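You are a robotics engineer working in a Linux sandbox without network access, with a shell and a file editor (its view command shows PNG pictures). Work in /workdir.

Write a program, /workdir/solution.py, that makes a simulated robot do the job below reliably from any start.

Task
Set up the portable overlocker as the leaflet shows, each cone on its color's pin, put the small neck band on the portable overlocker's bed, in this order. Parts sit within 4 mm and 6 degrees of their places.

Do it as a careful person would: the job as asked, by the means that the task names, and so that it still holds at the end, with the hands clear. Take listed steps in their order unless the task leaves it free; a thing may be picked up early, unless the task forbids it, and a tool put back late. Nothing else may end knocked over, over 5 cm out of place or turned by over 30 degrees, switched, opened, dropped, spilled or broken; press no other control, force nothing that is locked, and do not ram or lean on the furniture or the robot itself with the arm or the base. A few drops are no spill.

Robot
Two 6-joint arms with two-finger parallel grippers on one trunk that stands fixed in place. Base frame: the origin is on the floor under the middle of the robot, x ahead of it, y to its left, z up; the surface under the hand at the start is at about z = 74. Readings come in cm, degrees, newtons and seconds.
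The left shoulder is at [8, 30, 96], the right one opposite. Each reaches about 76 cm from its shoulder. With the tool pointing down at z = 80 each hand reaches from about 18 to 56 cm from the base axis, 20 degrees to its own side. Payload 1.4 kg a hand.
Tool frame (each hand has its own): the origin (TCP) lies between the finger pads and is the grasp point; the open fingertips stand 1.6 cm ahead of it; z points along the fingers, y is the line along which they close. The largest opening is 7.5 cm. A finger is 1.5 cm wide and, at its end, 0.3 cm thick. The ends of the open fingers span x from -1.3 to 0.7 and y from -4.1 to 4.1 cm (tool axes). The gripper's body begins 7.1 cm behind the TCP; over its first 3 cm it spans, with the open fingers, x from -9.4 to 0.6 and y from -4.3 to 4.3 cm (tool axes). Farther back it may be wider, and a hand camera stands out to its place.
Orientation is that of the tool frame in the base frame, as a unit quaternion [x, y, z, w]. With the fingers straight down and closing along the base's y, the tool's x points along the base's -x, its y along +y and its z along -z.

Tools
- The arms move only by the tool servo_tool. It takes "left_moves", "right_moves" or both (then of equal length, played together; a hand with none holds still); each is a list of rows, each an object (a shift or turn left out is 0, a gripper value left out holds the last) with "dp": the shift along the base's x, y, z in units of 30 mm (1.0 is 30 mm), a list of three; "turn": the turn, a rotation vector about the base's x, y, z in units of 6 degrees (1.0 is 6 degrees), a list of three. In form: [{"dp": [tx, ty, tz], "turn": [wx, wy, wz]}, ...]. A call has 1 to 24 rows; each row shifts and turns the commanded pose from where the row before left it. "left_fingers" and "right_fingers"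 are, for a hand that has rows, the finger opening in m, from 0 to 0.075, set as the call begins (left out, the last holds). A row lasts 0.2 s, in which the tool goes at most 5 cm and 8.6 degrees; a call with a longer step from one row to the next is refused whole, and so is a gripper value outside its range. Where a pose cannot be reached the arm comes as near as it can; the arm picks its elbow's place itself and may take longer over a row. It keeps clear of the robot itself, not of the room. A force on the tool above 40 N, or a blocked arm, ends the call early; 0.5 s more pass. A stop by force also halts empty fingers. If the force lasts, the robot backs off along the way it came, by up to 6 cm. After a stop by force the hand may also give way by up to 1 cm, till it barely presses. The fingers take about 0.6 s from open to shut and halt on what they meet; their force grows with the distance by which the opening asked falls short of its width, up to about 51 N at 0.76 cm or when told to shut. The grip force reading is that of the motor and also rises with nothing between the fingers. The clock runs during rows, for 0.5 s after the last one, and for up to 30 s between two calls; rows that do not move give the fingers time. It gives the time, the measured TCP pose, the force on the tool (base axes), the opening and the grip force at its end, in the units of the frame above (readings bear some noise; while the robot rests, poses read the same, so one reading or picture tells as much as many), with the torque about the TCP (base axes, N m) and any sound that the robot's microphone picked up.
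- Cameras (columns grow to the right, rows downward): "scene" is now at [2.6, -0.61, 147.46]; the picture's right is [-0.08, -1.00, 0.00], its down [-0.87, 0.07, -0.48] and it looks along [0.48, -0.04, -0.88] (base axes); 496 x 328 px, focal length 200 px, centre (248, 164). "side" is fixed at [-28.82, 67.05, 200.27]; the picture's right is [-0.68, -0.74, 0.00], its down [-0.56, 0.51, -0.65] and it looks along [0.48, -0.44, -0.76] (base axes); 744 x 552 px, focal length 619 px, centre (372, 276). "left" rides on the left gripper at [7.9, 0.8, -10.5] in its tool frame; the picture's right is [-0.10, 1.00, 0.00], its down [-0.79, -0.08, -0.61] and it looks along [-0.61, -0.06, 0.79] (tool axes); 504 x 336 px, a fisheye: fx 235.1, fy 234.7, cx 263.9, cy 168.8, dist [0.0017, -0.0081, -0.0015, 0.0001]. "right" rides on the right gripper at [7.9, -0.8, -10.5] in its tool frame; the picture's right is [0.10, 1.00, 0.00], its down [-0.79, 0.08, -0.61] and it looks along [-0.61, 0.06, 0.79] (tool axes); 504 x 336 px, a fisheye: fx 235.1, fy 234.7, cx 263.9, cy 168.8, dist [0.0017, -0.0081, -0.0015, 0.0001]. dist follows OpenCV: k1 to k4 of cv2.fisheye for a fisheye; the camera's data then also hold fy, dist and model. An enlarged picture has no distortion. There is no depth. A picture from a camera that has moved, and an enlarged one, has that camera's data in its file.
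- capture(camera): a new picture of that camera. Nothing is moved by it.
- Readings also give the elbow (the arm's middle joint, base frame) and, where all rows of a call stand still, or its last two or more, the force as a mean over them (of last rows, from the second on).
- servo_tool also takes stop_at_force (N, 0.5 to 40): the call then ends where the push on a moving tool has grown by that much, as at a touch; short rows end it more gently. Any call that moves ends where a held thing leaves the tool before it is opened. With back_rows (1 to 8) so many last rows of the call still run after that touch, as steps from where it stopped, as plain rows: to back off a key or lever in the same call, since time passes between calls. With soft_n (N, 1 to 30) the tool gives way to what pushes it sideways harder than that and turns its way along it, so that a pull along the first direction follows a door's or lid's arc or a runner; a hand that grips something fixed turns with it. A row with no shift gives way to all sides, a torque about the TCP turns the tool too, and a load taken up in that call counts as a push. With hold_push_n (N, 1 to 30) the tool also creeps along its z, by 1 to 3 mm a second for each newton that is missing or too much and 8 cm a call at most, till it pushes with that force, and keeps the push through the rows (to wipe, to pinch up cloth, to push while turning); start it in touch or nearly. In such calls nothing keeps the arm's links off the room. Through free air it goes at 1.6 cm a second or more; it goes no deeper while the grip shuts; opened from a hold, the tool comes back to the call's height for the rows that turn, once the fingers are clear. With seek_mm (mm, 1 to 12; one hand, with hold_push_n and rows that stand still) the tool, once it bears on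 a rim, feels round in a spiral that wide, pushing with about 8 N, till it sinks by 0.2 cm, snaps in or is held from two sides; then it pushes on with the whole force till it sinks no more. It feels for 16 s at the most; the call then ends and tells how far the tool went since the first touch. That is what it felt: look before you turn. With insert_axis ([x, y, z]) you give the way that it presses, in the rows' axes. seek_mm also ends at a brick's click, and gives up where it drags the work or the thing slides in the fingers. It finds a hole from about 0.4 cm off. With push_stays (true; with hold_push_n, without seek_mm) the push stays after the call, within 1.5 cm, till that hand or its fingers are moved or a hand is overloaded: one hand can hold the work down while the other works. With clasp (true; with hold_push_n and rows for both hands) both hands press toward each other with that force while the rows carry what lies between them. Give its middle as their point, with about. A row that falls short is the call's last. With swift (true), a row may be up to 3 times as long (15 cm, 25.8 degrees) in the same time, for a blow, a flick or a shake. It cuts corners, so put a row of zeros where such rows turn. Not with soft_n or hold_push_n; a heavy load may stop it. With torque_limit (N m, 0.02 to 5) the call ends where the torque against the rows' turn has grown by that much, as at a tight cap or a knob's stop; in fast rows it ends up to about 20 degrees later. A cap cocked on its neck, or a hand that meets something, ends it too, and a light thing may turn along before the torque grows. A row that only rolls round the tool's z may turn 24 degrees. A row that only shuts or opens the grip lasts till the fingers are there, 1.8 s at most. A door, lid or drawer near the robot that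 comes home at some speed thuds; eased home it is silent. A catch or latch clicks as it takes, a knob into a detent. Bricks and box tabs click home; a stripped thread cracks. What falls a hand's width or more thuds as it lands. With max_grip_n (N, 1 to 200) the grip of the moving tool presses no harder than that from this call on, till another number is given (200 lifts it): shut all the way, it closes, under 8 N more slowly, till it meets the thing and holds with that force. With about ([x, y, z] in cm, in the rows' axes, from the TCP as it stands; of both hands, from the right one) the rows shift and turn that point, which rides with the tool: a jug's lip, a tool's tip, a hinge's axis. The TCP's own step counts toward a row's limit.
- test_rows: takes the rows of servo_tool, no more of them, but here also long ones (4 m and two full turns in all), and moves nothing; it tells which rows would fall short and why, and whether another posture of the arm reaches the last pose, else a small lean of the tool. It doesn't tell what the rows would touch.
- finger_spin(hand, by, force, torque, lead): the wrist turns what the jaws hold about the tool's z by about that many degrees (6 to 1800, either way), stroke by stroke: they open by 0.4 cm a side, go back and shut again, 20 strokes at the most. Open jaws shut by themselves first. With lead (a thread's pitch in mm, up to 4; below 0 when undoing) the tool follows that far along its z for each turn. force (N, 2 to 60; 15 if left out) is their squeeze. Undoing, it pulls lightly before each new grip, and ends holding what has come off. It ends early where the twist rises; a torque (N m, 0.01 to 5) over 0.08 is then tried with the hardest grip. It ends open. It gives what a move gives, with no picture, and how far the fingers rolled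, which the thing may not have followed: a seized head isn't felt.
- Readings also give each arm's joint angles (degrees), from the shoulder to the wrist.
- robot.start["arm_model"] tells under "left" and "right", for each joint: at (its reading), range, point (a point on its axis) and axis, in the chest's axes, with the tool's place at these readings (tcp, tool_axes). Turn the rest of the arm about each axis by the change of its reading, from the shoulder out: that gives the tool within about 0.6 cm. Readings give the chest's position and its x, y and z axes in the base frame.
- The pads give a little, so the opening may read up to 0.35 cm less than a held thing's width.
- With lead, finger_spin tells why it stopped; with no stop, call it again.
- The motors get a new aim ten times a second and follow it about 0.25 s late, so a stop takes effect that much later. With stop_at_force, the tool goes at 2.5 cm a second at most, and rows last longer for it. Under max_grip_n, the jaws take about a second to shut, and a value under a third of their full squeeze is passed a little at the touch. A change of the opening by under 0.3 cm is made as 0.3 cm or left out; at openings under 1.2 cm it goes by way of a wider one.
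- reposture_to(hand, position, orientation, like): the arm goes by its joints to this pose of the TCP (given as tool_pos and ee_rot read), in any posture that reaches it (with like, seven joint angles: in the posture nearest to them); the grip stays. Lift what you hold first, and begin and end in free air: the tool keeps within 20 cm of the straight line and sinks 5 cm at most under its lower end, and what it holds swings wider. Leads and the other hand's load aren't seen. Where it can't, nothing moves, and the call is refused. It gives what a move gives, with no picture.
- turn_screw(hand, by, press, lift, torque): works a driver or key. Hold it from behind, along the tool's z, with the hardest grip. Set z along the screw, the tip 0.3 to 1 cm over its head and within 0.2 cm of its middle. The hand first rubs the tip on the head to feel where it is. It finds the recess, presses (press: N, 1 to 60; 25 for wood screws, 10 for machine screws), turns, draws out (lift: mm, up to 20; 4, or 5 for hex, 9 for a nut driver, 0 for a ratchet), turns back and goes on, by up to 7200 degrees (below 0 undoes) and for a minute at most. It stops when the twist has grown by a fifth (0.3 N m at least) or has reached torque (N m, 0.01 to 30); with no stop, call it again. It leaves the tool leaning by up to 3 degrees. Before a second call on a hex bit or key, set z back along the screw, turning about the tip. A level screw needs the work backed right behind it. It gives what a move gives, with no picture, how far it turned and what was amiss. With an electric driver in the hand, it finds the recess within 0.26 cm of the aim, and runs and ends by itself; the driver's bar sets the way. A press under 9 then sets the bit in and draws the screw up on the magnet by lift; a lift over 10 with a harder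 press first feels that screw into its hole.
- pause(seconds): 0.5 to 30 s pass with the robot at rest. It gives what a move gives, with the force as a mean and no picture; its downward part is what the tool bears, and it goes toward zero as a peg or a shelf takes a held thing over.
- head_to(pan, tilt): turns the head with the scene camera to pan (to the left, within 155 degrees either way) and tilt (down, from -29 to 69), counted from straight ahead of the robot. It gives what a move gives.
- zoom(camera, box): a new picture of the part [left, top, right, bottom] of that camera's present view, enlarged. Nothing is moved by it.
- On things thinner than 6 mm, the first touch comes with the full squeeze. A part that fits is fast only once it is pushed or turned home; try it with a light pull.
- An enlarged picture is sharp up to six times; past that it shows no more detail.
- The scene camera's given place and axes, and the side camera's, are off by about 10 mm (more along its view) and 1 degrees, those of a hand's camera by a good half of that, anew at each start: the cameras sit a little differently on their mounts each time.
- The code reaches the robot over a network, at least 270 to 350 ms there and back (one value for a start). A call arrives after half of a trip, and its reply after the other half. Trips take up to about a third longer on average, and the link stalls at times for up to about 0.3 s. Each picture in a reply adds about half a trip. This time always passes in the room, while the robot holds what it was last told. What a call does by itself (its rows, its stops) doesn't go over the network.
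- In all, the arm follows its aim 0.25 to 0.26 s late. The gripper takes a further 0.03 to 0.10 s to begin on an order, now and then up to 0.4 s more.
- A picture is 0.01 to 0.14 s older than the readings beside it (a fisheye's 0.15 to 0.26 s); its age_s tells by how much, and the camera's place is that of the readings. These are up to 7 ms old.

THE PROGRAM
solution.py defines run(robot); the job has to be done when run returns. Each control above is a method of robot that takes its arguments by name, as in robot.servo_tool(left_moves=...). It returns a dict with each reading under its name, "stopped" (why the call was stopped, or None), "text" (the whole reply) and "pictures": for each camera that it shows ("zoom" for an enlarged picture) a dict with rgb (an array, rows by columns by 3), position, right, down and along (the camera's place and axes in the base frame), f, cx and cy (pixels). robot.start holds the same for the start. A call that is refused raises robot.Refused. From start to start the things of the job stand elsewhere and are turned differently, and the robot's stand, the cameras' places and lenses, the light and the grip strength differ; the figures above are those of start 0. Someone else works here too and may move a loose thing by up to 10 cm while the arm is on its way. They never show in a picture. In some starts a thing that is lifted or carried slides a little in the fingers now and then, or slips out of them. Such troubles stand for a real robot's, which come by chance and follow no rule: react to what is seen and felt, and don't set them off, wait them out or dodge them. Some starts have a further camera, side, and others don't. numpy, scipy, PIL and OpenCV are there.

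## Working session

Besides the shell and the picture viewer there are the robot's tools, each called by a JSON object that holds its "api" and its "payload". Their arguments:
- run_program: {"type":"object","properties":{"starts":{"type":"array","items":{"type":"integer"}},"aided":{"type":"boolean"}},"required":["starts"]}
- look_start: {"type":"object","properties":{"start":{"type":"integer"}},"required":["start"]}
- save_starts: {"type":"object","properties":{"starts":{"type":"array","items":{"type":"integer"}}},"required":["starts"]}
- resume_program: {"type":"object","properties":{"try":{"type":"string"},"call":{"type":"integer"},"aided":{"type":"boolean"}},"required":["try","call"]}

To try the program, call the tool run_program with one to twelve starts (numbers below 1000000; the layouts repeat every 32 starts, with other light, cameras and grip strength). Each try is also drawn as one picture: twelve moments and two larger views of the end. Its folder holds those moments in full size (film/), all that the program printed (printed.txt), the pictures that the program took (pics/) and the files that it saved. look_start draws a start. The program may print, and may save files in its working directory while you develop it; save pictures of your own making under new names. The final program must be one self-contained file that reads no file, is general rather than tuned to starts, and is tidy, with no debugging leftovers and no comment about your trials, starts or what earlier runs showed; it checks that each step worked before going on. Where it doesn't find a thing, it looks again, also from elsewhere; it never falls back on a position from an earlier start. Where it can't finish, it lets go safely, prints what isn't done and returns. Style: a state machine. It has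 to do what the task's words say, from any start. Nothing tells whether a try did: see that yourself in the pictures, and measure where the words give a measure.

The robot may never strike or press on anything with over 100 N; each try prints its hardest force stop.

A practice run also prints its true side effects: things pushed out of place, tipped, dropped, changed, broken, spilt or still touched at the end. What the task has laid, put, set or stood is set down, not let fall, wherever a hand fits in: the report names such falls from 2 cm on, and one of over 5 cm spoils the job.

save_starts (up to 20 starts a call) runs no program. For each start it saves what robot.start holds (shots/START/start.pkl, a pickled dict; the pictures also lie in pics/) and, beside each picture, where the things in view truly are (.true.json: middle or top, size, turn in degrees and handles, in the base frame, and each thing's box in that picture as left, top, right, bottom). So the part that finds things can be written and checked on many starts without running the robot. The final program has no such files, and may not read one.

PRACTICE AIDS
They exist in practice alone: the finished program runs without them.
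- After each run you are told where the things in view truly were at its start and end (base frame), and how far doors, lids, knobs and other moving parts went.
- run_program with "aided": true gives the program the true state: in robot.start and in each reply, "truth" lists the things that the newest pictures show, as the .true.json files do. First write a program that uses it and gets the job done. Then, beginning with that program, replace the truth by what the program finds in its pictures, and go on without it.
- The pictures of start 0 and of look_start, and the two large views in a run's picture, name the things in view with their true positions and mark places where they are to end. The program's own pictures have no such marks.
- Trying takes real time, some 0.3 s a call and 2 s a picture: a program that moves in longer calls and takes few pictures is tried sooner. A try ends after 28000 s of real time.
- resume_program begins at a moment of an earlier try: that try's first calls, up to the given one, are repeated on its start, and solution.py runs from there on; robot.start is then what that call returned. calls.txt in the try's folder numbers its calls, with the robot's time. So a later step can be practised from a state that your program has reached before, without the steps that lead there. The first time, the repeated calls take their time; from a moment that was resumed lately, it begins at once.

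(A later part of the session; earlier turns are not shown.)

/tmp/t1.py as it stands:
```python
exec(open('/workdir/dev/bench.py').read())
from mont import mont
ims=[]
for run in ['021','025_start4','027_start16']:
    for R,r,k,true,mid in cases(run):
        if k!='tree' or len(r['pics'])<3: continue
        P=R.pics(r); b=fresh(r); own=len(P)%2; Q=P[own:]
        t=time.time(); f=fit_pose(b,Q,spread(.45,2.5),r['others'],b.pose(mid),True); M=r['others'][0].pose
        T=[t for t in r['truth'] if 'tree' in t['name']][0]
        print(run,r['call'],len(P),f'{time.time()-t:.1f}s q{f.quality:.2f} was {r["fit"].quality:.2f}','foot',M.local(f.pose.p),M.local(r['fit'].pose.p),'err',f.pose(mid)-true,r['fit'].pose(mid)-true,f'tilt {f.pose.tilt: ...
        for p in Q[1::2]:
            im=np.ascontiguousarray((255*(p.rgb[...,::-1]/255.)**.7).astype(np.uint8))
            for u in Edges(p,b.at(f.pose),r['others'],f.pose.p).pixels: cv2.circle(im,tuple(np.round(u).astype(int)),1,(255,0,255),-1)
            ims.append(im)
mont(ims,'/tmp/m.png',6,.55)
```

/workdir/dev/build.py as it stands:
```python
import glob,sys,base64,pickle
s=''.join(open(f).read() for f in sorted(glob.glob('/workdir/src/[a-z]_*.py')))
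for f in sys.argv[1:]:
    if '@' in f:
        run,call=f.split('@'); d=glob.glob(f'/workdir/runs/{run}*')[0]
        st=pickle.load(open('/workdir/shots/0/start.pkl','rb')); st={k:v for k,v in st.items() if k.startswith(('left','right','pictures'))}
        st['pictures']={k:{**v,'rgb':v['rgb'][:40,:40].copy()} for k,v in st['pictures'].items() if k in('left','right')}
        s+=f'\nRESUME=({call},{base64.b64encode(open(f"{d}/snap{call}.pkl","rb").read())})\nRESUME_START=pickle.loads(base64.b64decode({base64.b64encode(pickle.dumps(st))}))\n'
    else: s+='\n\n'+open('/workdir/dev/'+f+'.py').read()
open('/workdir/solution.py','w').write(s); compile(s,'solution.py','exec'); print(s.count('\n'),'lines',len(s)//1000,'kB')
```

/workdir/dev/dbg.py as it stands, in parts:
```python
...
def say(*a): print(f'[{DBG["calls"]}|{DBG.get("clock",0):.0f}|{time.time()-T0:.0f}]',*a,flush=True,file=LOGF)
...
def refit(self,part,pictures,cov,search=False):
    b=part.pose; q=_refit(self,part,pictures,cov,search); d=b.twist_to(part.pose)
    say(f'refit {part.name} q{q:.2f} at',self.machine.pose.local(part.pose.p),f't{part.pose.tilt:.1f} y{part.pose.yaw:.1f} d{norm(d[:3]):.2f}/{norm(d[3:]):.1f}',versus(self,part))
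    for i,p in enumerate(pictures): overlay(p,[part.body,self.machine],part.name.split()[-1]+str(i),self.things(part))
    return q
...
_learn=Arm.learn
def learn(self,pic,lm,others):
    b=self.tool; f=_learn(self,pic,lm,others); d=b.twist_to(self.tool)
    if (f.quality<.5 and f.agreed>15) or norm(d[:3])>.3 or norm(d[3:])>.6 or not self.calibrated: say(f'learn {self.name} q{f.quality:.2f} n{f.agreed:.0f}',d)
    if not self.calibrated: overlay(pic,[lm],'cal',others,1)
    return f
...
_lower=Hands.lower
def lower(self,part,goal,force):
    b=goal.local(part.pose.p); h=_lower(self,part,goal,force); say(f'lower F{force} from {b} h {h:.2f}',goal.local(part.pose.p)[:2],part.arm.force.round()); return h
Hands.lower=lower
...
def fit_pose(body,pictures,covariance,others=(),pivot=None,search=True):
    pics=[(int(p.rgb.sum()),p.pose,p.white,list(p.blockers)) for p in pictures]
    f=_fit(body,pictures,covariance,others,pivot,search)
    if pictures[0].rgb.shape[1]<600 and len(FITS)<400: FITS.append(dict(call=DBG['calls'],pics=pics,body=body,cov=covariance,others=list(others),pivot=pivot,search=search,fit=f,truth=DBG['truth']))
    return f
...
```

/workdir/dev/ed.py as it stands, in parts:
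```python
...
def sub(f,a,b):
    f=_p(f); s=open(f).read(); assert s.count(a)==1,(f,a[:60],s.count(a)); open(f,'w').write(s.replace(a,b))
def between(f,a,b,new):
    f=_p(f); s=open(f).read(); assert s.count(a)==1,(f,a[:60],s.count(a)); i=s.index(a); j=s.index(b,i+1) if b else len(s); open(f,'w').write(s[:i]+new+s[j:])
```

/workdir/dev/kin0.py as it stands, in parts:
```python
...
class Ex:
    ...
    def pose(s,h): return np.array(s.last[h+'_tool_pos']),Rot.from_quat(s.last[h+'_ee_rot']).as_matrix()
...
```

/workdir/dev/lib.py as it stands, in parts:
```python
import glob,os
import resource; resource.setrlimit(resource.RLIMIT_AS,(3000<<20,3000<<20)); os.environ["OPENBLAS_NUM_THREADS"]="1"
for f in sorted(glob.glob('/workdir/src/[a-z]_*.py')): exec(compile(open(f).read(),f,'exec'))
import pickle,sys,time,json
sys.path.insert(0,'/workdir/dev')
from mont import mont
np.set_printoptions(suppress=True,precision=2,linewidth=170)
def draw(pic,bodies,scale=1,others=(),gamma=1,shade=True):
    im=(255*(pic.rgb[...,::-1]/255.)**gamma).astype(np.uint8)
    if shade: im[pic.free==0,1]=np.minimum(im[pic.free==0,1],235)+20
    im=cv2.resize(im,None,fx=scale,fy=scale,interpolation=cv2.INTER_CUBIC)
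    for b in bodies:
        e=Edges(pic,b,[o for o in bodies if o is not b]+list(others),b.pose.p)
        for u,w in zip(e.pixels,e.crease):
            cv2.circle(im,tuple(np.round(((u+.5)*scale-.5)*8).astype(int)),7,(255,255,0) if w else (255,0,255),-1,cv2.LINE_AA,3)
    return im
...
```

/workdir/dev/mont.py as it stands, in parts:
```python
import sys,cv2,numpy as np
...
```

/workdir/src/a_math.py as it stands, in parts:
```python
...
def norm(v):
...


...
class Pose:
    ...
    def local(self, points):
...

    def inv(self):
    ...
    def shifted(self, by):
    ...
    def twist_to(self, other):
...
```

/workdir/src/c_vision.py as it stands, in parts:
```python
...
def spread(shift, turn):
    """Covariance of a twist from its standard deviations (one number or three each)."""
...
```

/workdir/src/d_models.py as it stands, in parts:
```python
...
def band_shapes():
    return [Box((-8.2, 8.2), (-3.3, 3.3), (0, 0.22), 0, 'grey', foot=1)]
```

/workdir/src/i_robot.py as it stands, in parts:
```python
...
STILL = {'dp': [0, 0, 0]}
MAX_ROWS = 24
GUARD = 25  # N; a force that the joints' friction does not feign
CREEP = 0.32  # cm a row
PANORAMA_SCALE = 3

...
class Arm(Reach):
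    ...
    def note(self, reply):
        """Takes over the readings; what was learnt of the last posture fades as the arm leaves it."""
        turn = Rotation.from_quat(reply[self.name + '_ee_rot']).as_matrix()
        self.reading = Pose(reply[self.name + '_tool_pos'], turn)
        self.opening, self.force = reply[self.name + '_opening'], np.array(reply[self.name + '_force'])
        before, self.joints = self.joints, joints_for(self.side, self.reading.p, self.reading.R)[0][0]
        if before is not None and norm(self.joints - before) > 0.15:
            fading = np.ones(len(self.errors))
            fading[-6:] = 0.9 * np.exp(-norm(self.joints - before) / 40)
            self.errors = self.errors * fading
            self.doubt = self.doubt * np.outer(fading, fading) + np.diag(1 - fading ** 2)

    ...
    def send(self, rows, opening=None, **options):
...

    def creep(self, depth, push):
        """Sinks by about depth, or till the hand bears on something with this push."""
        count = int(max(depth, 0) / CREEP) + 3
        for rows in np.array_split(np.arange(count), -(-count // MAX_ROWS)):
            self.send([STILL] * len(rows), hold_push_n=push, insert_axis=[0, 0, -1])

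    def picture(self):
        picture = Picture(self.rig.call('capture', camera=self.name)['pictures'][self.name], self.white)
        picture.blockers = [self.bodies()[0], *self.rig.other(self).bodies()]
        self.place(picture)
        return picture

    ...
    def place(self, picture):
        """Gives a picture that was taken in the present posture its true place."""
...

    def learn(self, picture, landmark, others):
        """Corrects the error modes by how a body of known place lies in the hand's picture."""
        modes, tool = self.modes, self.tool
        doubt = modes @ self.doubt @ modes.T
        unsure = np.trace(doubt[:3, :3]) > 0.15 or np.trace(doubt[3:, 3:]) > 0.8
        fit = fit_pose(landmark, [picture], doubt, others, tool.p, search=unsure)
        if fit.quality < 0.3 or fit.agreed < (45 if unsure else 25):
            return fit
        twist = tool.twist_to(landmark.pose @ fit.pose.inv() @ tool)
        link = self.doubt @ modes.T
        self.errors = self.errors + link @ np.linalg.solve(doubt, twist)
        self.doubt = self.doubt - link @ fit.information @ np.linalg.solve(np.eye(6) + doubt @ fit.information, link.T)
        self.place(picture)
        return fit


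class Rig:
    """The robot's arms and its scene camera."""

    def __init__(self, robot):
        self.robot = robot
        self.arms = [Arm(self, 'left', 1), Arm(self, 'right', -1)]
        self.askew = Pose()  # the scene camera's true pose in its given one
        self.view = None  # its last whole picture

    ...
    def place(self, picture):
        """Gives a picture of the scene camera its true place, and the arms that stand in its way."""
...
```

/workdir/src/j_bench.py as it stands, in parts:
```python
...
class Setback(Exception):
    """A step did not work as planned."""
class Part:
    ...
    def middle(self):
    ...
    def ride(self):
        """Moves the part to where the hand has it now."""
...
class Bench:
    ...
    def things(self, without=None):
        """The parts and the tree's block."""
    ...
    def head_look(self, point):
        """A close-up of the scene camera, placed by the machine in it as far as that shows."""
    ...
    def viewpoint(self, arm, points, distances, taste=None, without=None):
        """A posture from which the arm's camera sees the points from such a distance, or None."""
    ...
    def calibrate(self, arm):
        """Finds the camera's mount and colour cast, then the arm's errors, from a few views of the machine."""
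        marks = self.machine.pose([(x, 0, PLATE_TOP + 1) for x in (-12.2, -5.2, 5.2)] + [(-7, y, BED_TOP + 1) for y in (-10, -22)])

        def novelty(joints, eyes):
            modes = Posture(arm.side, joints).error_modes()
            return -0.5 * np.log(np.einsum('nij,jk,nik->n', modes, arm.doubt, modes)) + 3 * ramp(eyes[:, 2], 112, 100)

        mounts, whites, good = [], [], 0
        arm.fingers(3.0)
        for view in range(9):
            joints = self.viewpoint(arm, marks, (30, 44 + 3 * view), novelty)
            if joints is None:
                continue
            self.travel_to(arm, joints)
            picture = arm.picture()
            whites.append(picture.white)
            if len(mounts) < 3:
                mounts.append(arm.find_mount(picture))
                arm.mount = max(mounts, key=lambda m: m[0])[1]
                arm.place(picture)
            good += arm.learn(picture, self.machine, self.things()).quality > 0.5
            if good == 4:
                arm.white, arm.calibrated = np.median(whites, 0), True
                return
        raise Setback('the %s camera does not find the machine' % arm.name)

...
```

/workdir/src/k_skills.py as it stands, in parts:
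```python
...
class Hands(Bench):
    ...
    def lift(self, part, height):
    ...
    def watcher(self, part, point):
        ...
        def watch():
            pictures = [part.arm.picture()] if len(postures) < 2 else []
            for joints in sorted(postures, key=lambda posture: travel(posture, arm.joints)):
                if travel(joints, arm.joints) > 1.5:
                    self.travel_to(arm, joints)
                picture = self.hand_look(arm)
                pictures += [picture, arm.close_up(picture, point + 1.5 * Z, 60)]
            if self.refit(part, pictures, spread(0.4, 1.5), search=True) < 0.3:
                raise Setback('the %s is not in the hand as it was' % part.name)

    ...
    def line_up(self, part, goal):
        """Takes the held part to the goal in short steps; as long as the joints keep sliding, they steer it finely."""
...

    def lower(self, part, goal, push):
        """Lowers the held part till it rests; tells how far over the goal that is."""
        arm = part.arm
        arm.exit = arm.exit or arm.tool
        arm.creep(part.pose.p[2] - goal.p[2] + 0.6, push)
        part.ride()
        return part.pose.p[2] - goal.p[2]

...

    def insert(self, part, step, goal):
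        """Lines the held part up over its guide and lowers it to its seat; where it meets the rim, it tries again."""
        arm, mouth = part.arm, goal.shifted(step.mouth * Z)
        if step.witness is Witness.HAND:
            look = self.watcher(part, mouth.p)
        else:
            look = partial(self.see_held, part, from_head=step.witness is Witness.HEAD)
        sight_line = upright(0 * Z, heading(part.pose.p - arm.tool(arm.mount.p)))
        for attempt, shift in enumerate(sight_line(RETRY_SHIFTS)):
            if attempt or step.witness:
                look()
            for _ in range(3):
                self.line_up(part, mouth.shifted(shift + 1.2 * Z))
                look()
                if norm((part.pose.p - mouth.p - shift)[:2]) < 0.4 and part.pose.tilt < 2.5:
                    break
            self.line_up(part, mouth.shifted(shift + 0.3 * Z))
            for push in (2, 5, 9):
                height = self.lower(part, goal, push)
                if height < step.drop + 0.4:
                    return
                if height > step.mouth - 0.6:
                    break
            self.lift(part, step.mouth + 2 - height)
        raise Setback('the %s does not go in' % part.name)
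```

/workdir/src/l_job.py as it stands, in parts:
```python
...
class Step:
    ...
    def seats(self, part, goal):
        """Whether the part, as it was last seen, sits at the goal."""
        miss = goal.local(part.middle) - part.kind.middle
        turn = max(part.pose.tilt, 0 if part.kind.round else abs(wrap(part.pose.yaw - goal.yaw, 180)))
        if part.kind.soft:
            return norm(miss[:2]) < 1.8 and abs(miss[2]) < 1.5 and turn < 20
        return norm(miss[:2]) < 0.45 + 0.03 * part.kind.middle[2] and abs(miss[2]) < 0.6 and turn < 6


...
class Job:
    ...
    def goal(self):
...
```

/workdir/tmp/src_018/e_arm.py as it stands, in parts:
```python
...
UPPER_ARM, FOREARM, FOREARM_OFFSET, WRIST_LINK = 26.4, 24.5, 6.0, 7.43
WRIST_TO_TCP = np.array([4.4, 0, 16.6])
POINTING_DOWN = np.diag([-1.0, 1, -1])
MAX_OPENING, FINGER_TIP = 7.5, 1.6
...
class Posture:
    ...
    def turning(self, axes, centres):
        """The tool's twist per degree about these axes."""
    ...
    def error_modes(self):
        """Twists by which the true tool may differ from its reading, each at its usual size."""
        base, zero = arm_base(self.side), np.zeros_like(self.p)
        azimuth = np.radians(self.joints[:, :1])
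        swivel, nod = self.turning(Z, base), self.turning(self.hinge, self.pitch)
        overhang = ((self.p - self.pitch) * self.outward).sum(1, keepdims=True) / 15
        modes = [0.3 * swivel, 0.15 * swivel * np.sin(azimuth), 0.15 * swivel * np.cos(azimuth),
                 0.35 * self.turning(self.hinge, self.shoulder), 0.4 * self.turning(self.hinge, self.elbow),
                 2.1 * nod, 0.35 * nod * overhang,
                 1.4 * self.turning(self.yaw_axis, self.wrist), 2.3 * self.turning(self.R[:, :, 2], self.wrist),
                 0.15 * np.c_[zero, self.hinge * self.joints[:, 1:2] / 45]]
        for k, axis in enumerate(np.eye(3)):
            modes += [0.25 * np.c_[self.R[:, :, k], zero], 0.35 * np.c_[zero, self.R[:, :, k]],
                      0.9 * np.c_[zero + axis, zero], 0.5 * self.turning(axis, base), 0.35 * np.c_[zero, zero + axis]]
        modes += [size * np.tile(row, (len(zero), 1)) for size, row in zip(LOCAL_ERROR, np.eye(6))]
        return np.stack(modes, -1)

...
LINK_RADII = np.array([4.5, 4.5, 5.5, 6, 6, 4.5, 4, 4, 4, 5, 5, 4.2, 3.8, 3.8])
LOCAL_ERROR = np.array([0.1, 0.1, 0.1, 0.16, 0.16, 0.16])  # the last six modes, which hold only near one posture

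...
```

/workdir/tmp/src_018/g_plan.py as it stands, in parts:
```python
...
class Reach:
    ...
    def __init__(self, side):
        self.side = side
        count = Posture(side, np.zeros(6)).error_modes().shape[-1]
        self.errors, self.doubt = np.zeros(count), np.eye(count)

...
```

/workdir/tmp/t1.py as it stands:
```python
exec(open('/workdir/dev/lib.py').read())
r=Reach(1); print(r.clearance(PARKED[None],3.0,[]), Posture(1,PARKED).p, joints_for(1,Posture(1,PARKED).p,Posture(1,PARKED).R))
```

```bash
cd /workdir && grep -l seek_mm dev/*.py runs/*/solution.py 2>/dev/null | head -20; grep -h -B1 -A2 seek_mm dev/*.py | head -30 | cut -c1-220; sed -n 50,112p runs/027_start16/log.txt | grep -v STOPPED | cut -c1-150 | head -40
```

```text
dev/x4.py
dev/x5.py
dev/x6.py
runs/007_start0/solution.py
runs/008_start0/solution.py
runs/009_start0/solution.py
runs/010_start0/solution.py
runs/011_start0/solution.py
    L.send([row_of([0,0,-.4,0,0,0])]*16,stop_at_force=4)
    r=L.send([STILL]*3,hold_push_n=8,seek_mm=4,insert_axis=[0,0,-1]); state(L,'seek'); print(r['text'].split('left_tool_pos')[0], r['text'].split('head pan')[1],list(r)); z1=L.reading.p.copy()
    L.send([row_of([0,0,1,0,0,0])]*3); state(L,'up3'); print(L.reading.p-z1)
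--
        if M.local(part.pose.p)[2]>z+.5:
            r=L.send([STILL]*3,hold_push_n=6,seek_mm=4,insert_axis=[0,0,-1]); state(L,'seek'); print(txt(r)); part.pose=L.tool@grip; say(M.local(part.pose.p))
            r=L.glide(b.tool_for(part,grip,g.shifted(-.2*Z),L.tool),.45,stop_at_force=5); part.pose=L.tool@grip; state(L,'down'); say(M.local(part.pose.p))
        b.see_held(L,part)
--
        if k>=2:
            r=R.send([STILL]*3,hold_push_n=6,seek_mm=4,insert_axis=[0,0,-1]); state(R,'seek'); say(r.get('the right tool went since the first touch')); part.pose=R.tool@grip; grip=b.see_held(R,part,more=observe())
            if M.local(part.pose.p)[2]<6: break
        R.glide(R.tool.shifted(.8*Z)); part.pose=R.tool@grip
[91|177|105] == GRASP trim catcher
[93|181|106] refit trim catcher q0.73 at [ 15.53 -44.01   1.17] t2.6 y2.8 d0.33/1.0 err [ 0.33 -0.58  0.37] true tilt 0 yaw 3.0
[95|186|108] grip 0.23 of 0.25
[97|187|110] refit trim catcher q0.69 at [ 15.08 -44.06   3.76] t3.0 y2.0 d0.20/1.0 err [ 0.13 -0.51  0.46] true tilt 2 yaw 3.0
[97|187|110] == CARRY trim catcher
[99|190|111] learn right q0.30 n48 [0. 0. 0. 0. 0. 0.]
[99|190|111] refit trim catcher q0.82 at [  9.61 -29.89   4.3 ] t0.4 y-0.4 d0.02/0.2 err [ 0.19 -0.43  0.3 ] true tilt 1 yaw 1.0
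[99|190|111] == SEAT trim catcher
[100|190|112] learn right q0.28 n44 [0. 0. 0. 0. 0. 0.]
[101|190|113] refit trim catcher q0.60 at [  9.35 -29.99   4.28] t0.5 y0.6 d0.28/1.0 err [-0.07 -0.52  0.28] true tilt 1 yaw 1.0
[104|194|115] learn right q0.27 n40 [0. 0. 0. 0. 0. 0.]
[105|194|116] refit trim catcher q0.95 at [  9.71 -29.76   3.56] t0.3 y-1.3 d0.02/0.1 err [-0.11 -0.52  0.26] true tilt 1 yaw -1.0
[109|201|120] lower F2 from [-0.03  0.01  1.39] h 1.17 [0.63 0.12] [-2. -2.  8.]
[111|203|121] learn right q0.23 n32 [0. 0. 0. 0. 0. 0.]
[112|203|122] refit trim catcher q0.88 at [  9.77 -29.75   3.43] t0.4 y-1.0 d0.10/0.7 err [-0.14 -0.62  0.33] true tilt 1 yaw -1.0
[114|205|123] learn right q0.27 n38 [0. 0. 0. 0. 0. 0.]
[115|205|124] refit trim catcher q0.92 at [  9.82 -29.75   3.44] t0.4 y-1.2 d0.05/0.3 err [-0.08 -0.61  0.24] true tilt 1 yaw -1.0
[119|212|128] lower F2 from [-0.01 -0.01  1.32] h 1.21 [0.64 0.11] [-2. -1.  6.]
[121|214|129] learn right q0.25 n34 [0. 0. 0. 0. 0. 0.]
[122|214|130] refit trim catcher q0.89 at [  9.57 -29.79   3.52] t0.6 y-0.6 d0.08/0.9 err [-0.13 -0.56  0.42] true tilt 1 yaw -1.0
[124|216|131] learn right q0.34 n48 [ 0.12  0.31 -0.13  0.07 -0.13 -0.04]
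[125|216|131] refit trim catcher q0.91 at [  9.79 -29.31   3.41] t0.1 y-0.9 d0.06/0.4 err [-0.02 -0.17  0.21] true tilt 1 yaw -1.0
[129|223|134] lower F2 from [ 0.42 -0.02  1.56] h 1.14 [0.91 0.14] [ 1. -1.  4.]
[131|225|135] learn right q0.29 n38 [0. 0. 0. 0. 0. 0.]
[132|225|136] refit trim catcher q0.80 at [  9.99 -29.77   3.5 ] t0.3 y-0.6 d0.09/0.6 err [-0.02 -0.45  0.3 ] true tilt 1 yaw -1.0
[134|227|137] learn right q0.42 n58 [-0.07  0.28 -0.06  0.14  0.02 -0.09]
[135|227|138] refit trim catcher q0.88 at [  9.51 -29.46   3.34] t0.8 y-0.9 d0.11/0.7 err [0.02 0.1  0.24] true tilt 1 yaw -1.0
[138|233|141] lower F2 from [-0.04 -0.11  1.38] h 0.94 [ 0.12 -0.02] [-7. -3.  7.]
[140|235|143] learn right q0.32 n43 [-0.04  0.1  -0.07  0.   -0.02 -0.02]
[141|235|144] refit trim catcher q0.74 at [  9.47 -29.8    3.44] t3.6 y-1.0 d0.25/3.8 err [ 0.15 -0.08 -0.16] true tilt 1 yaw -1.0
[143|237|145] learn right q0.27 n40 [0. 0. 0. 0. 0. 0.]
[144|237|146] refit trim catcher q0.74 at [  9.72 -29.64   3.75] t2.0 y-0.5 d0.16/1.8 err [ 0.14 -0.07 -0.05] true tilt 4 yaw -1.0
[149|245|149] lower F2 from [-0.16  0.19  1.31] h 0.80 [0.14 0.32] [-2. -1.  4.]
[151|247|151] learn right q0.29 n42 [0. 0. 0. 0. 0. 0.]
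[152|247|151] refit trim catcher q0.71 at [  9.53 -29.67   3.82] t0.7 y-1.0 d0.16/1.2 err [ 0.02 -0.1   0.12] true tilt 4 yaw -1.0
[154|249|152] learn right q0.29 n41 [0. 0. 0. 0. 0. 0.]
[155|249|153] refit trim catcher q0.65 at [  9.65 -29.84   3.51] t1.1 y-1.0 d0.09/0.8 err [ 0.14 -0.16  0.01] true tilt 5 yaw -1.0
[159|256|156] lower F2 from [-0.03 -0.06  1.4 ] h 0.56 [ 0.19 -0.01] [-7. -3. 11.]
[161|258|158] learn right q0.31 n46 [-0.05  0.02 -0.09  0.01  0.01  0.  ]
[162|258|158] refit trim catcher q0.74 at [  9.54 -29.72   3.85] t2.3 y-0.7 d0.14/2.2 err [ 0.05 -0.04  0.05] true tilt 6 yaw -1.0
```

```bash
cd /workdir && ls /tmp/e?.py /tmp/b?.py /tmp/t1.py; cat /tmp/e5.py | cut -c1-260; cat /tmp/e4.py | cut -c1-260 | head -40
```

```text
/tmp/b2.py
/tmp/b3.py
/tmp/b4.py
/tmp/b5.py
/tmp/b6.py
/tmp/e1.py
/tmp/e2.py
/tmp/e3.py
/tmp/e4.py
/tmp/e5.py
/tmp/t1.py
src=open('/tmp/e1.py').read(); exec(src[:src.index('base=[')])
OBS=[(a,b,c,Pose(*d),Pose(*e),f,g,h) for a,b,c,d,e,f,g,h in pickle.load(open('/tmp/obs.pkl','rb')) if h!='tree']
C={0:(38.2,37),1:(43.1,12.5),2:(43.6,13.1)}
for k,d in enumerate(D):
    for l in d:
        P=Posture(l['side'],l['j']); l['cam']=P.p[0]+P.R[0]@[7.9,.8*l['side'],-10.5]-np.array([*C[k//2],74])-[-2,-8,6]
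def model(side,j,o):
    M=Posture(side,j).error_modes()[0][:,:-6]; J=jac(side,j); mean=np.zeros(6)
    if o.get('sag'):
        a,b=J[:,1]*np.sin(np.radians(j[1])),J[:,4]*grav(side,j)[4]/3
        M=np.c_[M,.15*a,.12*b]; mean=o['sag']*a+.22*b
    return M,mean
def trial(n,o):
    errs=[];sds=[];vv=[]
    for k,d in enumerate(D):
        MM=[model(l['side'],l['j'],o) for l in d]; x=np.zeros(MM[0][0].shape[1]); P=np.eye(len(x)); used=[]
        for it in range(n):
            i=max((i for i in range(len(d)) if i not in used),key=lambda i:np.trace((MM[i][0]@P@MM[i][0].T)*np.diag([1,1,1,*[o.get('rw',1)]*3]))); used.append(i); l=d[i]; M,mu=MM[i]
            N=np.linalg.inv(l['info'])*o.get('nf',1)+np.diag((LOCAL_ERROR*o.get('loc',1))**2); K=P@M.T@np.linalg.inv(M@P@M.T+N)
            x=x+K@(l['tw']-np.r_[o.get('scale',0)/100*l['cam'],0,0,0]-mu-M@x); P=P-K@M@P
        for kk,side,j,rd,mt,inc,true,kind in OBS:
            if kk==k:
                M,mu=model(side,j,o); errs.append((rd.moved(M@x+mu)@mt)(inc)-true); sds.append(np.sqrt(np.diag(M@P@M.T))[:3]); vv.append(kind=='catcher')
    e=np.array(errs); print(n,o,'rms',np.sqrt((e**2).mean(0)),'catcher',np.sqrt((e[vv]**2).mean(0)),'mean',e.mean(0),'max',np.abs(e).max(0),'claimed',np.mean(sds,0))
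for n in (4,6,8,12,30): trial(n,{})
for n in (4,8,12): trial(n,{'sag':.25})
for sc in (.5,1,1.5):
  for n in (4,8,12): trial(n,{'sag':.25,'scale':sc})
src=open('/tmp/e3.py').read()
src=src.replace("    X_={side","    #").replace("        tool=reading.moved","        OBS.append((di+(side<0),side,j,reading,gm.moved(np.array(MO[s,side])),p.pose.local(r['fit'].pose(mid)),true,k)); continue\n        tool=reading.moved")
OBS=[]; exec(src); pickle.dump([(a,b,c,(d.p,d.R),(e.p,e.R),f,g,h) for a,b,c,d,e,f,g,h in OBS],open('/tmp/obs.pkl','wb'))
```

```bash
cd /workdir && grep -n -A9 "def grav" /tmp/e1.py | cut -c1-220;  grep -n -A5 "def jac" /tmp/e1.py | cut -c1-220; cd dev && timeout 200 python /tmp/e5.py 2>&1 | head -8 | cut -c1-220
```

```text
11:def grav(side,j):
12-    P=Posture(side,j); com=P.wrist+P.R@np.array([1.5,0,6.]); F=-Z
13-    t=lambda ax,c:(np.cross(com-c,F)*ax).sum()
14-    return np.array([0,t(P.hinge,P.shoulder),t(P.hinge,P.elbow),t(P.hinge,P.pitch),t(P.yaw_axis,P.wrist),t(P.R[:,:,2],P.wrist)])
15-def ev(d,extra,loc=LOCAL_ERROR):
16-    A=[];y=[];N=[]
17-    for l in d:
18-        M=Posture(l['side'],l['j']).error_modes()[0][:,:-6]
19-        if extra: M=np.c_[M,extra(l)]
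20-        A.append(M); y.append(l['tw']); N.append(np.linalg.inv(l['info'])*2+np.diag(loc**2))
8:def jac(side,j):
9-    P=Posture(side,j); base=arm_base(side)
10-    return np.stack([P.turning(Z,base),P.turning(P.hinge,P.shoulder),P.turning(P.hinge,P.elbow),P.turning(P.hinge,P.pitch),P.turning(P.yaw_axis,P.wrist),P.turning(P.R[:,:,2],P.wrist)],-1)[0]
11-def grav(side,j):
12-    P=Posture(side,j); com=P.wrist+P.R@np.array([1.5,0,6.]); F=-Z
13-    t=lambda ax,c:(np.cross(com-c,F)*ax).sum()
4 {} rms [0.14 0.2  0.12] catcher [0.19 0.22 0.15] mean [ 0.   -0.05 -0.04] max [0.43 0.47 0.33] claimed [0.13 0.13 0.14]
6 {} rms [0.13 0.19 0.12] catcher [0.2  0.22 0.16] mean [ 0.01 -0.05 -0.04] max [0.42 0.44 0.27] claimed [0.12 0.11 0.12]
8 {} rms [0.13 0.19 0.12] catcher [0.19 0.22 0.18] mean [ 0.01 -0.05 -0.02] max [0.41 0.41 0.29] claimed [0.1  0.09 0.1 ]
12 {} rms [0.12 0.19 0.12] catcher [0.19 0.25 0.18] mean [-0.   -0.07 -0.03] max [0.37 0.4  0.29] claimed [0.09 0.08 0.08]
30 {} rms [0.14 0.19 0.1 ] catcher [0.2  0.27 0.16] mean [-0.02 -0.05  0.01] max [0.43 0.42 0.3 ] claimed [0.06 0.06 0.06]
4 {'sag': 0.25} rms [0.16 0.17 0.12] catcher [0.19 0.14 0.18] mean [-0.08 -0.08 -0.05] max [0.38 0.39 0.35] claimed [0.15 0.13 0.14]
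8 {'sag': 0.25} rms [0.13 0.17 0.11] catcher [0.17 0.18 0.18] mean [-0.05 -0.09 -0.05] max [0.31 0.37 0.38] claimed [0.1 0.1 0.1]
12 {'sag': 0.25} rms [0.13 0.16 0.1 ] catcher [0.17 0.15 0.16] mean [-0.03 -0.07 -0.05] max [0.29 0.38 0.34] claimed [0.09 0.08 0.09]
```

```bash
cd /workdir && cat dev/ed.py && python - <<'E'
exec(open('/workdir/dev/ed.py').read())
sub('i_robot',"CREEP = 0.32  # cm a row\n","CREEP = 0.04  # cm a row for each newton of push\n")
between('i_robot',"    def creep(self, depth, push):","    def picture(self):",'''    def creep(self, depth, push):
        """Sinks till the hand bears on something with this push, or by about depth."""
        floor, sunk = self.tool.p[2] - depth, np.inf
        while sunk > 0.1 and self.tool.p[2] > floor:
            before = self.tool.p[2]
            count = int(np.clip((before - floor) / (CREEP * push), 6, MAX_ROWS))
            self.send([STILL] * count, hold_push_n=push, insert_axis=[0, 0, -1])
            sunk = before - self.tool.p[2]

''')
between('i_robot',"    def learn(self, picture, landmark, others):","class Rig:",'''    def learn(self, picture, landmark, others):
        """Corrects the error modes by how a body of known place lies in the hand's picture; a poor fit widens the doubt."""
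        modes, tool, best, needed = self.modes, self.tool, None, 0.3
        for doubt in (self.doubt, self.doubt + 0.08 * np.eye(len(self.doubt))):
            span = modes @ doubt @ modes.T
            unsure = np.trace(span[:3, :3]) > 0.15 or np.trace(span[3:, 3:]) > 0.8
            fit = fit_pose(landmark, [picture], span, others, tool.p, search=unsure)
            if fit.quality > needed and fit.agreed > (35 if unsure else 25):
                best = fit, doubt, span
            if fit.quality > 0.6:
                break
            needed = max(fit.quality + 0.1, 0.35)
        if not best:
            return 0.0
        fit, doubt, span = best
        link = doubt @ modes.T
        self.errors = self.errors + link @ np.linalg.solve(span, tool.twist_to(landmark.pose @ fit.pose.inv() @ tool))
        self.doubt = doubt - link @ fit.information @ np.linalg.solve(np.eye(6) + span @ fit.information, link.T)
        self.place(picture)
        return fit.quality


''')
sub('i_robot',"0.9 * np.exp(-norm(self.joints - before) / 40)","0.97 * np.exp(-norm(self.joints - before) / 30)")
sub('j_bench',"self.things()).quality > 0.5","self.things()) > 0.5")
between('k_skills',"    def lower(self, part, goal, push):","    def insert(self",'''    def lower(self, part, goal, push, least):
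        """Lowers the held part till it rests or is at the least height over the goal; tells its height."""
        arm = part.arm
        arm.exit = arm.exit or arm.tool
        arm.creep(part.pose.p[2] - goal.p[2] - least, push)
        part.ride()
        return part.pose.p[2] - goal.p[2]

    def put_down(self, part, goal):
        """Lowers the held part onto a level top."""
        self.line_up(part, goal.shifted(2 * Z))
        if self.lower(part, goal, 3, -2.5) > 1.7:
            raise Setback('the %s meets something on its way down' % part.name)

''')
between('k_skills',"            for push in (2, 5, 9):","            self.lift(part, step.mouth + 2 - height)",'''            height = self.lower(part, goal, 3, step.mouth - 1.5)
            for push in (6, 11):
                if step.drop + 0.3 < height < step.mouth - 0.5:
                    height = self.lower(part, goal, push, -0.6)
            if height < step.drop + 0.55:
                return
''')
E
sed -n 85,100p dev/dbg.py >/dev/null
python - <<'E'
s=open('/workdir/dev/dbg.py').read()
s=s.replace('''    b=self.tool; f=_learn(self,pic,lm,others); d=b.twist_to(self.tool)
    if (f.quality<.5 and f.agreed>15) or norm(d[:3])>.3 or norm(d[3:])>.6 or not self.calibrated: say(f'learn {self.name} q{f.quality:.2f} n{f.agreed:.0f}',d)''','''    b=self.tool; f=_learn(self,pic,lm,others); d=b.twist_to(self.tool)
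    if f<.5 or norm(d[:3])>.3 or norm(d[3:])>.6 or not self.calibrated: say(f'learn {self.name} q{f:.2f} n{DBG["fit"].agreed:.0f}',d if f else '')''')
s=s.replace("    f=_fit(body,pictures,covariance,others,pivot,search)\n","    f=DBG['fit']=_fit(body,pictures,covariance,others,pivot,search)\n")
s=s.replace("def lower(self,part,goal,force):","def lower(self,part,goal,force,least):").replace("_lower(self,part,goal,force)","_lower(self,part,goal,force,least)")
open('/workdir/dev/dbg.py','w').write(s)
E
ls runs/027_start16/snap*; python dev/build.py dbg 027_start16@556
```

```text
def _p(f): return '/workdir/'+f if '/' in f else f'/workdir/src/{f}.py'
def sub(f,a,b):
    f=_p(f); s=open(f).read(); assert s.count(a)==1,(f,a[:60],s.count(a)); open(f,'w').write(s.replace(a,b))
def between(f,a,b,new):
    f=_p(f); s=open(f).read(); assert s.count(a)==1,(f,a[:60],s.count(a)); i=s.index(a); j=s.index(b,i+1) if b else len(s); open(f,'w').write(s[:i]+new+s[j:])
runs/027_start16/snap190.pkl
runs/027_start16/snap220.pkl
runs/027_start16/snap254.pkl
runs/027_start16/snap288.pkl
runs/027_start16/snap323.pkl
runs/027_start16/snap356.pkl
runs/027_start16/snap36.pkl
runs/027_start16/snap385.pkl
runs/027_start16/snap416.pkl
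runs/027_start16/snap449.pkl
runs/027_start16/snap485.pkl
runs/027_start16/snap512.pkl
runs/027_start16/snap556.pkl
runs/027_start16/snap574.pkl
runs/027_start16/snap594.pkl
runs/027_start16/snap612.pkl
runs/027_start16/snap631.pkl
runs/027_start16/snap634.pkl
runs/027_start16/snap71.pkl
runs/027_start16/snap74.pkl
runs/027_start16/snap85.pkl
runs/027_start16/snap88.pkl
2539 lines 10770 kB
```

{"api": "resume_program", "payload": {"try": "027_start16", "call": 556, "aided": true}}

```text
start 16: the program ran to its end; ended at 1010 s after 33 calls; force stops 0; side effects: none; picture: runs/029_start16/film.png
truly, at the start (base frame, cm): cone holder middle [28.1, 33.5, 76.5], turned 89.0 degrees; thread cone middle [52.0, 24.3, 80.4], turned 89.0 degrees; cone holder middle [28.0, 24.9, 76.5], turned 89.0 degrees; thread cone middle [47.3, 35.5, 80.4], turned 49.0 degrees; cone holder middle [35.1, 38.1, 76.2], turned 60.0 degrees; thread cone middle [63.4, 39.0, 76.3], turned 128.0 degrees; cone holder middle [35.0, 24.8, 76.5], turned 89.0 degrees; thread cone middle [43.0, 24.5, 80.4], turned 89.0 degrees; thread tree middle [52.4, -41.4, 89.0], turned -2.0 degrees; bed extension middle [52.8, -26.5, 78.4], turned -92.0 degrees; trim catcher middle [52.6, -34.7, 76.8], turned -2.0 degrees; small neck band middle [31.5, -29.3, 74.2], its own corners [[28.0, -37.2, 74.1], [34.6, -37.3, 74.1], [34.9, -37.2, 74.2], [28.3, -37.2, 74.3]], 55% lying open; portable overlocker's bed top [31.5, -1.8, 83.5], turned -1.0 degrees; cone board middle [40.5, 29.0, 75.1], turned -91.0 degrees; fittings board middle [52.6, -33.7, 76.0], turned -92.0 degrees; grey cardigan middle [54.5, 50.9, 76.8], its own corners (two of the hem, then the upper outer ends)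 [[55.3, 58.3, 74.3], [61.5, 43.0, 74.3], [54.4, 45.4, 74.5], [48.8, 51.1, 74.2]], the middle of its top edge [60.3, 53.6, 74.2], 16% lying open
truly, at the end (base frame, cm): cone holder middle [37.7, 15.1, 79.2], turned 57.0 degrees; thread cone middle [30.7, 15.2, 83.5], turned 69.0 degrees; cone holder middle [30.7, 15.2, 79.2], turned 79.0 degrees; thread cone middle [37.8, 15.1, 83.5], turned 21.0 degrees; cone holder middle [48.1, 14.8, 79.2], turned 14.0 degrees; thread cone middle [48.3, 14.8, 83.5], turned 33.0 degrees; cone holder middle [55.1, 14.6, 79.2], turned 74.0 degrees; thread cone middle [55.1, 14.5, 83.5], turned 74.0 degrees; thread tree middle [43.2, 15.0, 91.7], turned -1.0 degrees; bed extension middle [29.4, -1.7, 79.8], turned -1.0 degrees; trim catcher middle [51.9, -14.9, 77.2], turned -1.0 degrees; small neck band middle [31.2, -1.9, 84.0], its own corners [[27.7, -9.5, 83.6], [34.3, -9.8, 83.6], [33.3, -9.9, 83.8], [26.7, -9.0, 83.7]], 55% lying open; portable overlocker's bed top [31.5, -1.8, 83.5], turned -1.0 degrees
all done
real 453s, cpu 3s, 589 calls
```

```bash
cd /workdir && cat runs/029_start16/log.txt | cut -c1-170
```

```text
[556|0|386] == PLAN neck band 2.0 right w0.7 [ 31.67 -31.15  74.97] 0.4(t1 h6) 1.6(t0 h0) final  
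[556|0|386] == APPROACH neck band
[559|951|390] refit neck band q0.99 at [-10.54 -44.9    0.94] t1.5 y89.8 d1.09/1.2 err [-0.03 -0.4   0.85] true tilt None yaw None
[559|951|390] == GRASP neck band
[562|955|392] learn right q0.00 n10 
[562|955|392] refit neck band q0.98 at [-10.57 -44.74   0.69] t2.8 y89.8 d0.29/1.7 err [-0.05 -0.24  0.6 ] true tilt None yaw None
[567|970|400] grip 0.46 of 0.7
[569|973|404] == CARRY neck band
[571|978|412] == SEAT neck band
[577|994|439] lower F3 from [0.11 0.03 1.86] h 0.12 [0.05 0.02] [1. 1. 5.]
[579|999|446] == CHECK neck band
[581|999|447] refit neck band q0.60 at [-10.97 -16.73   9.46] t0.6 y86.6 d0.28/2.7 err [ 0.33  0.38 -0.43] true tilt None yaw None
[589|1006|453] survey M [43.1  12.51 74.  ] -0.9 lost [] heaps 3
```

View /workdir/runs/029_start16/film.png

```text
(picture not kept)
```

```bash
cd /workdir && python - <<'E'
exec(open('/workdir/dev/ed.py').read())
sub('d_models',"(-3.3, 3.3), (0, 0.22)","(-3.45, 3.45), (0, 0.22)")
sub('e_arm','''        modes = [0.3 * swivel,''','''        sideways = (np.cross(self.R @ HAND_WEIGHT_AT, -Z) * self.yaw_axis).sum(1, keepdims=True) / 3
        lean, wag = self.turning(self.hinge, self.shoulder), self.turning(self.yaw_axis, self.wrist)
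        modes = [0.15 * lean * np.sin(np.radians(self.joints[:, 1:2])), 0.12 * wag * sideways,
                 0.3 * swivel,''')
sub('e_arm',"0.35 * self.turning(self.hinge, self.shoulder), 0.4 * self.turning(self.hinge, self.elbow),\n                 2.1 * nod, 0.35 * nod * overhang,\n                 1.4 * self.turning(self.yaw_axis, self.wrist), 2.3","0.35 * lean, 0.4 * self.turning(self.hinge, self.elbow), 2.1 * nod, 0.35 * nod * overhang,\n                 1.4 * wag, 2.3")
sub('e_arm',"WRIST_TO_TCP = np.array([4.4, 0, 16.6])\n","WRIST_TO_TCP, HAND_WEIGHT_AT = np.array([4.4, 0, 16.6]), np.array([1.5, 0, 6])\n")
sub('e_arm',"LOCAL_ERROR = ","USUAL_SAG = (1.7, 1.8)  # the first two modes, by which the arm gives way to its weight\nLOCAL_ERROR = ")
sub('g_plan',"        self.errors, self.doubt = np.zeros(count), np.eye(count)","        self.errors, self.doubt = np.r_[USUAL_SAG, np.zeros(count - 2)], np.eye(count)")
sub('j_bench',"return -0.5 * np.log(","return -1.5 * np.log(")
sub('j_bench',"for view in range(9):\n            joints = self.viewpoint(arm, marks, (30, 44 + 3 * view), novelty)","for view in range(11):\n            joints = self.viewpoint(arm, marks, (30, 44 + 2 * view), novelty)")
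sub('j_bench',"if good == 4:","if good == 6:")
sub('k_skills',"            pictures = [part.arm.picture()] if len(postures) < 2 else []\n","            pictures = []\n")
sub('k_skills',"            if self.refit(part, pictures, spread(0.4, 1.5), search=True) < 0.3:","            pictures.append(self.head_look(point + 8 * Z))\n            if self.refit(part, pictures, spread((0.45, 0.45, 0.2), 2.5), search=True) < 0.3:")
E
grep -n -E "left the tool|PLAN|SETBACK|lower F|grip |SOUND" runs/027_start25/log.txt | awk -F'[[|]' '$2>150' | cut -c1-190 | head -50; grep -l "left the tool" runs/*/log.txt
```

```text
73:[161|282|180] lower F2 from [-0.22  0.09  1.07] h 0.45 [-0.22  0.11] [4. 1. 0.]
74:[162|284|181] lower F5 from [-0.22  0.11  0.45] h -0.24 [-0.09  0.09] [3. 0. 7.]
78:[174|295|190] == PLAN cone holder 0.6 left w3.3 [43.27 37.34 74.31] 0.2(t29 h10) 0.3(t30 h-20) final  
84:[181|316|196] grip 3.15 of 3.3
90:[192|337|211] lower F2 from [-0.08  0.01  7.81] h 2.50 [-0.08 -0.04] [-4.  2.  2.]
91:[193|340|213] lower F5 from [-0.08 -0.04  2.5 ] h -0.17 [-0.06 -0.02] [-7.  2.  8.]
95:[205|351|223] == PLAN cone holder 0.5 left w3.3 [40.42 19.98 74.46] 0.2(t21 h-9) 0.3(t20 h-20) final  
100:[212|372|230] grip 3.2 of 3.3
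106:[224|393|243] lower F2 from [-0.12  0.07  7.6 ] h 4.45 [-0.1   0.02] [0. 1. 2.]
107:[225|397|246] lower F5 from [-0.1   0.02  4.45] h -0.14 [-0.02  0.04] [-3.  2.  8.]
111:[237|408|256] == PLAN cone holder 0.4 left w3.3 [33.41 28.65 74.43] 0.2(t10 h-2) 0.2(t10 h-20) final  
116:[244|428|263] grip 3.25 of 3.3
122:[257|451|277] lower F2 from [-0.09  0.02  7.75] h 5.50 [-0.1  -0.04] [-0. -0.  1.]
123:[258|456|281] lower F5 from [-0.1  -0.04  5.5 ] h 0.88 [-0.06 -0.  ] [-2.  0.  1.]
124:[259|458|283] lower F9 from [-0.06 -0.    0.88] h -0.22 [-0.11 -0.  ] [-1. -0. 10.]
128:[271|468|293] == PLAN cone holder 0.4 left w3.3 [33.38 20.   74.47] 0.2(t10 h-18) 0.2(t10 h-20) final  
133:[278|490|300] grip 3.17 of 3.3
136:[281|496|304] STOPPED stopped in row 10 (left hand): the held thing left the tool; the commanded pose is now the measured one
137:[281|496|304] MISS joints [-35.16  19.85  91.49  58.2   -2.66 -10.45] path [[-23, 17, 127, 26, -1, 1], [-23, 15, 126, 29, -1, 1], [-23, 12, 123, 35, -1, 1], [-36, 21, 89, 60, -3, -12], [
138:[281|496|304] !! SETBACK the left arm did not arrive
141:[289|500|318] == PLAN cone holder 5.2 left w3.3 [40.99 17.3  76.69] 0.4(t50 h-23) 3.3(t60 h-90) final  
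146:[297|534|329] grip 3.2 of 3.3
152:[310|559|347] lower F2 from [-0.04 -0.02  7.94] h 1.41 [-0.14  0.03] [ 0.  0. -3.]
153:[311|562|350] lower F5 from [-0.14  0.03  1.41] h 1.37 [-0.22 -0.08] [ 1.  4. 10.]
154:[312|564|354] lower F9 from [-0.22 -0.08  1.37] h 1.33 [-0.18 -0.1 ] [1. 2. 2.]
157:[320|580|365] lower F2 from [-0.03 -0.01  7.88] h 1.53 [-0.13 -0.1 ] [-0.  0. -1.]
158:[321|583|368] lower F5 from [-0.13 -0.1   1.53] h 1.55 [-0.18 -0.11] [1. 2. 3.]
159:[322|585|371] lower F9 from [-0.18 -0.11  1.55] h 1.41 [-0.17 -0.2 ] [1. 3. 6.]
162:[331|602|384] lower F2 from [-0.06 -0.18  7.75] h 6.11 [-0.13 -0.28] [-2.  6.  5.]
163:[332|608|390] lower F5 from [-0.13 -0.28  6.11] h 1.55 [-0.16 -0.23] [-5.  7. 15.]
164:[333|610|394] lower F9 from [-0.16 -0.23  1.55] h 1.53 [-0.17 -0.25] [-3.  9. 17.]
167:[342|626|410] lower F2 from [0.   0.17 7.7 ] h 1.29 [-0.13  0.07] [1. 1. 5.]
168:[343|629|413] lower F5 from [-0.13  0.07  1.29] h 1.37 [-0.22  0.01] [-2.  3. 13.]
169:[344|632|417] lower F9 from [-0.22  0.01  1.37] h 1.44 [-0.18  0.  ] [-2.  2.  9.]
172:[352|647|433] lower F2 from [0.12 0.03 8.08] h 1.69 [-0.15 -0.06] [-6.  3. 11.]
173:[353|650|437] lower F5 from [-0.15 -0.06  1.69] h 1.81 [-0.19 -0.02] [-7.  3. 15.]
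174:[354|653|442] lower F9 from [-0.19 -0.02  1.81] h 1.92 [-0.22 -0.08] [-2.  6. 14.]
177:[362|668|455] lower F2 from [-0.09 -0.02  7.81] h 1.98 [-0.24 -0.15] [-1.  4. 11.]
178:[363|672|459] lower F5 from [-0.24 -0.15  1.98] h 2.02 [-0.24 -0.14] [0. 2. 5.]
179:[364|675|462] lower F9 from [-0.24 -0.14  2.02] h 2.03 [-0.22 -0.17] [-3.  3. 14.]
182:[372|690|477] lower F2 from [ 0.12 -0.37  7.84] h 7.53 [-0.09 -0.56] [1. 0. 6.]
185:[380|703|489] lower F2 from [-0.03  0.42  7.71] h 6.27 [-0.06  0.22] [ 0. -3.  4.]
186:[381|709|496] lower F5 from [-0.06  0.22  6.27] h 2.30 [-0.05  0.29] [-1. -5.  7.]
187:[382|712|500] lower F9 from [-0.05  0.29  2.3 ] h 2.51 [-0.14  0.28] [-4.  2. 20.]
188:[383|715|503] !! SETBACK the cone holder does not go in
191:[392|723|518] == PLAN cone holder 5.6 left w3.3 [ 34.92  30.75 131.38] None 2.3(t70 h-120) via [34.  -8.  95.3] 0/0 air 
197:[404|760|536] grip 4.0 of 3.3
201:[409|773|543] == PLAN cone holder 1.1 right w3.3 [ 31.07 -10.27  92.98] None 1.1(t73 h48) final  
203:[410|776|544] !! SETBACK the cone holder has slipped out
206:[418|781|555] !! SETBACK no way to bring the cone holder to its place
runs/018_start0/log.txt
runs/027_start25/log.txt
```

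```bash
cd /workdir && python - <<'E'
exec(open('/workdir/dev/ed.py').read())
sub('l_job',"        return norm(miss[:2]) < 0.45 + 0.03 * part.kind.middle[2] and abs(miss[2]) < 0.6 and turn < 6",
"""        feet = part.kind.skin[part.kind.skin[:, 2] < 1]
        rise = (goal.local(part.pose(feet)) - feet)[:, 2].max()
        return norm(miss[:2]) < 0.45 + 0.03 * part.kind.middle[2] and abs(rise) < 0.7 and turn < 6""")
sub('k_skills',"            if height < step.drop + 0.55:\n","            if height < max(step.drop + 0.55, min(step.mouth - 1.5, 1.8)):\n")
E
python dev/build.py dbg; cat > dev/sm <<'E'
#!/bin/bash
# summary of runs: sm 030
for d in /workdir/runs/$1*/; do echo "## $(basename $d) $(tail -2 $d/printed.txt | tr '\n' ' ' | cut -c1-150)"; grep -E "SETBACK|left the tool|REFUSED|SOUND| via |yield" $d/log.txt | sed 's/  */ /g; s/; the commanded.*//; s/|[0-9]*|[0-9]*\]/]/' | cut -c1-130 | head -${2:-12}; done
E
chmod +x dev/sm
```

```text
2542 lines 126 kB
```

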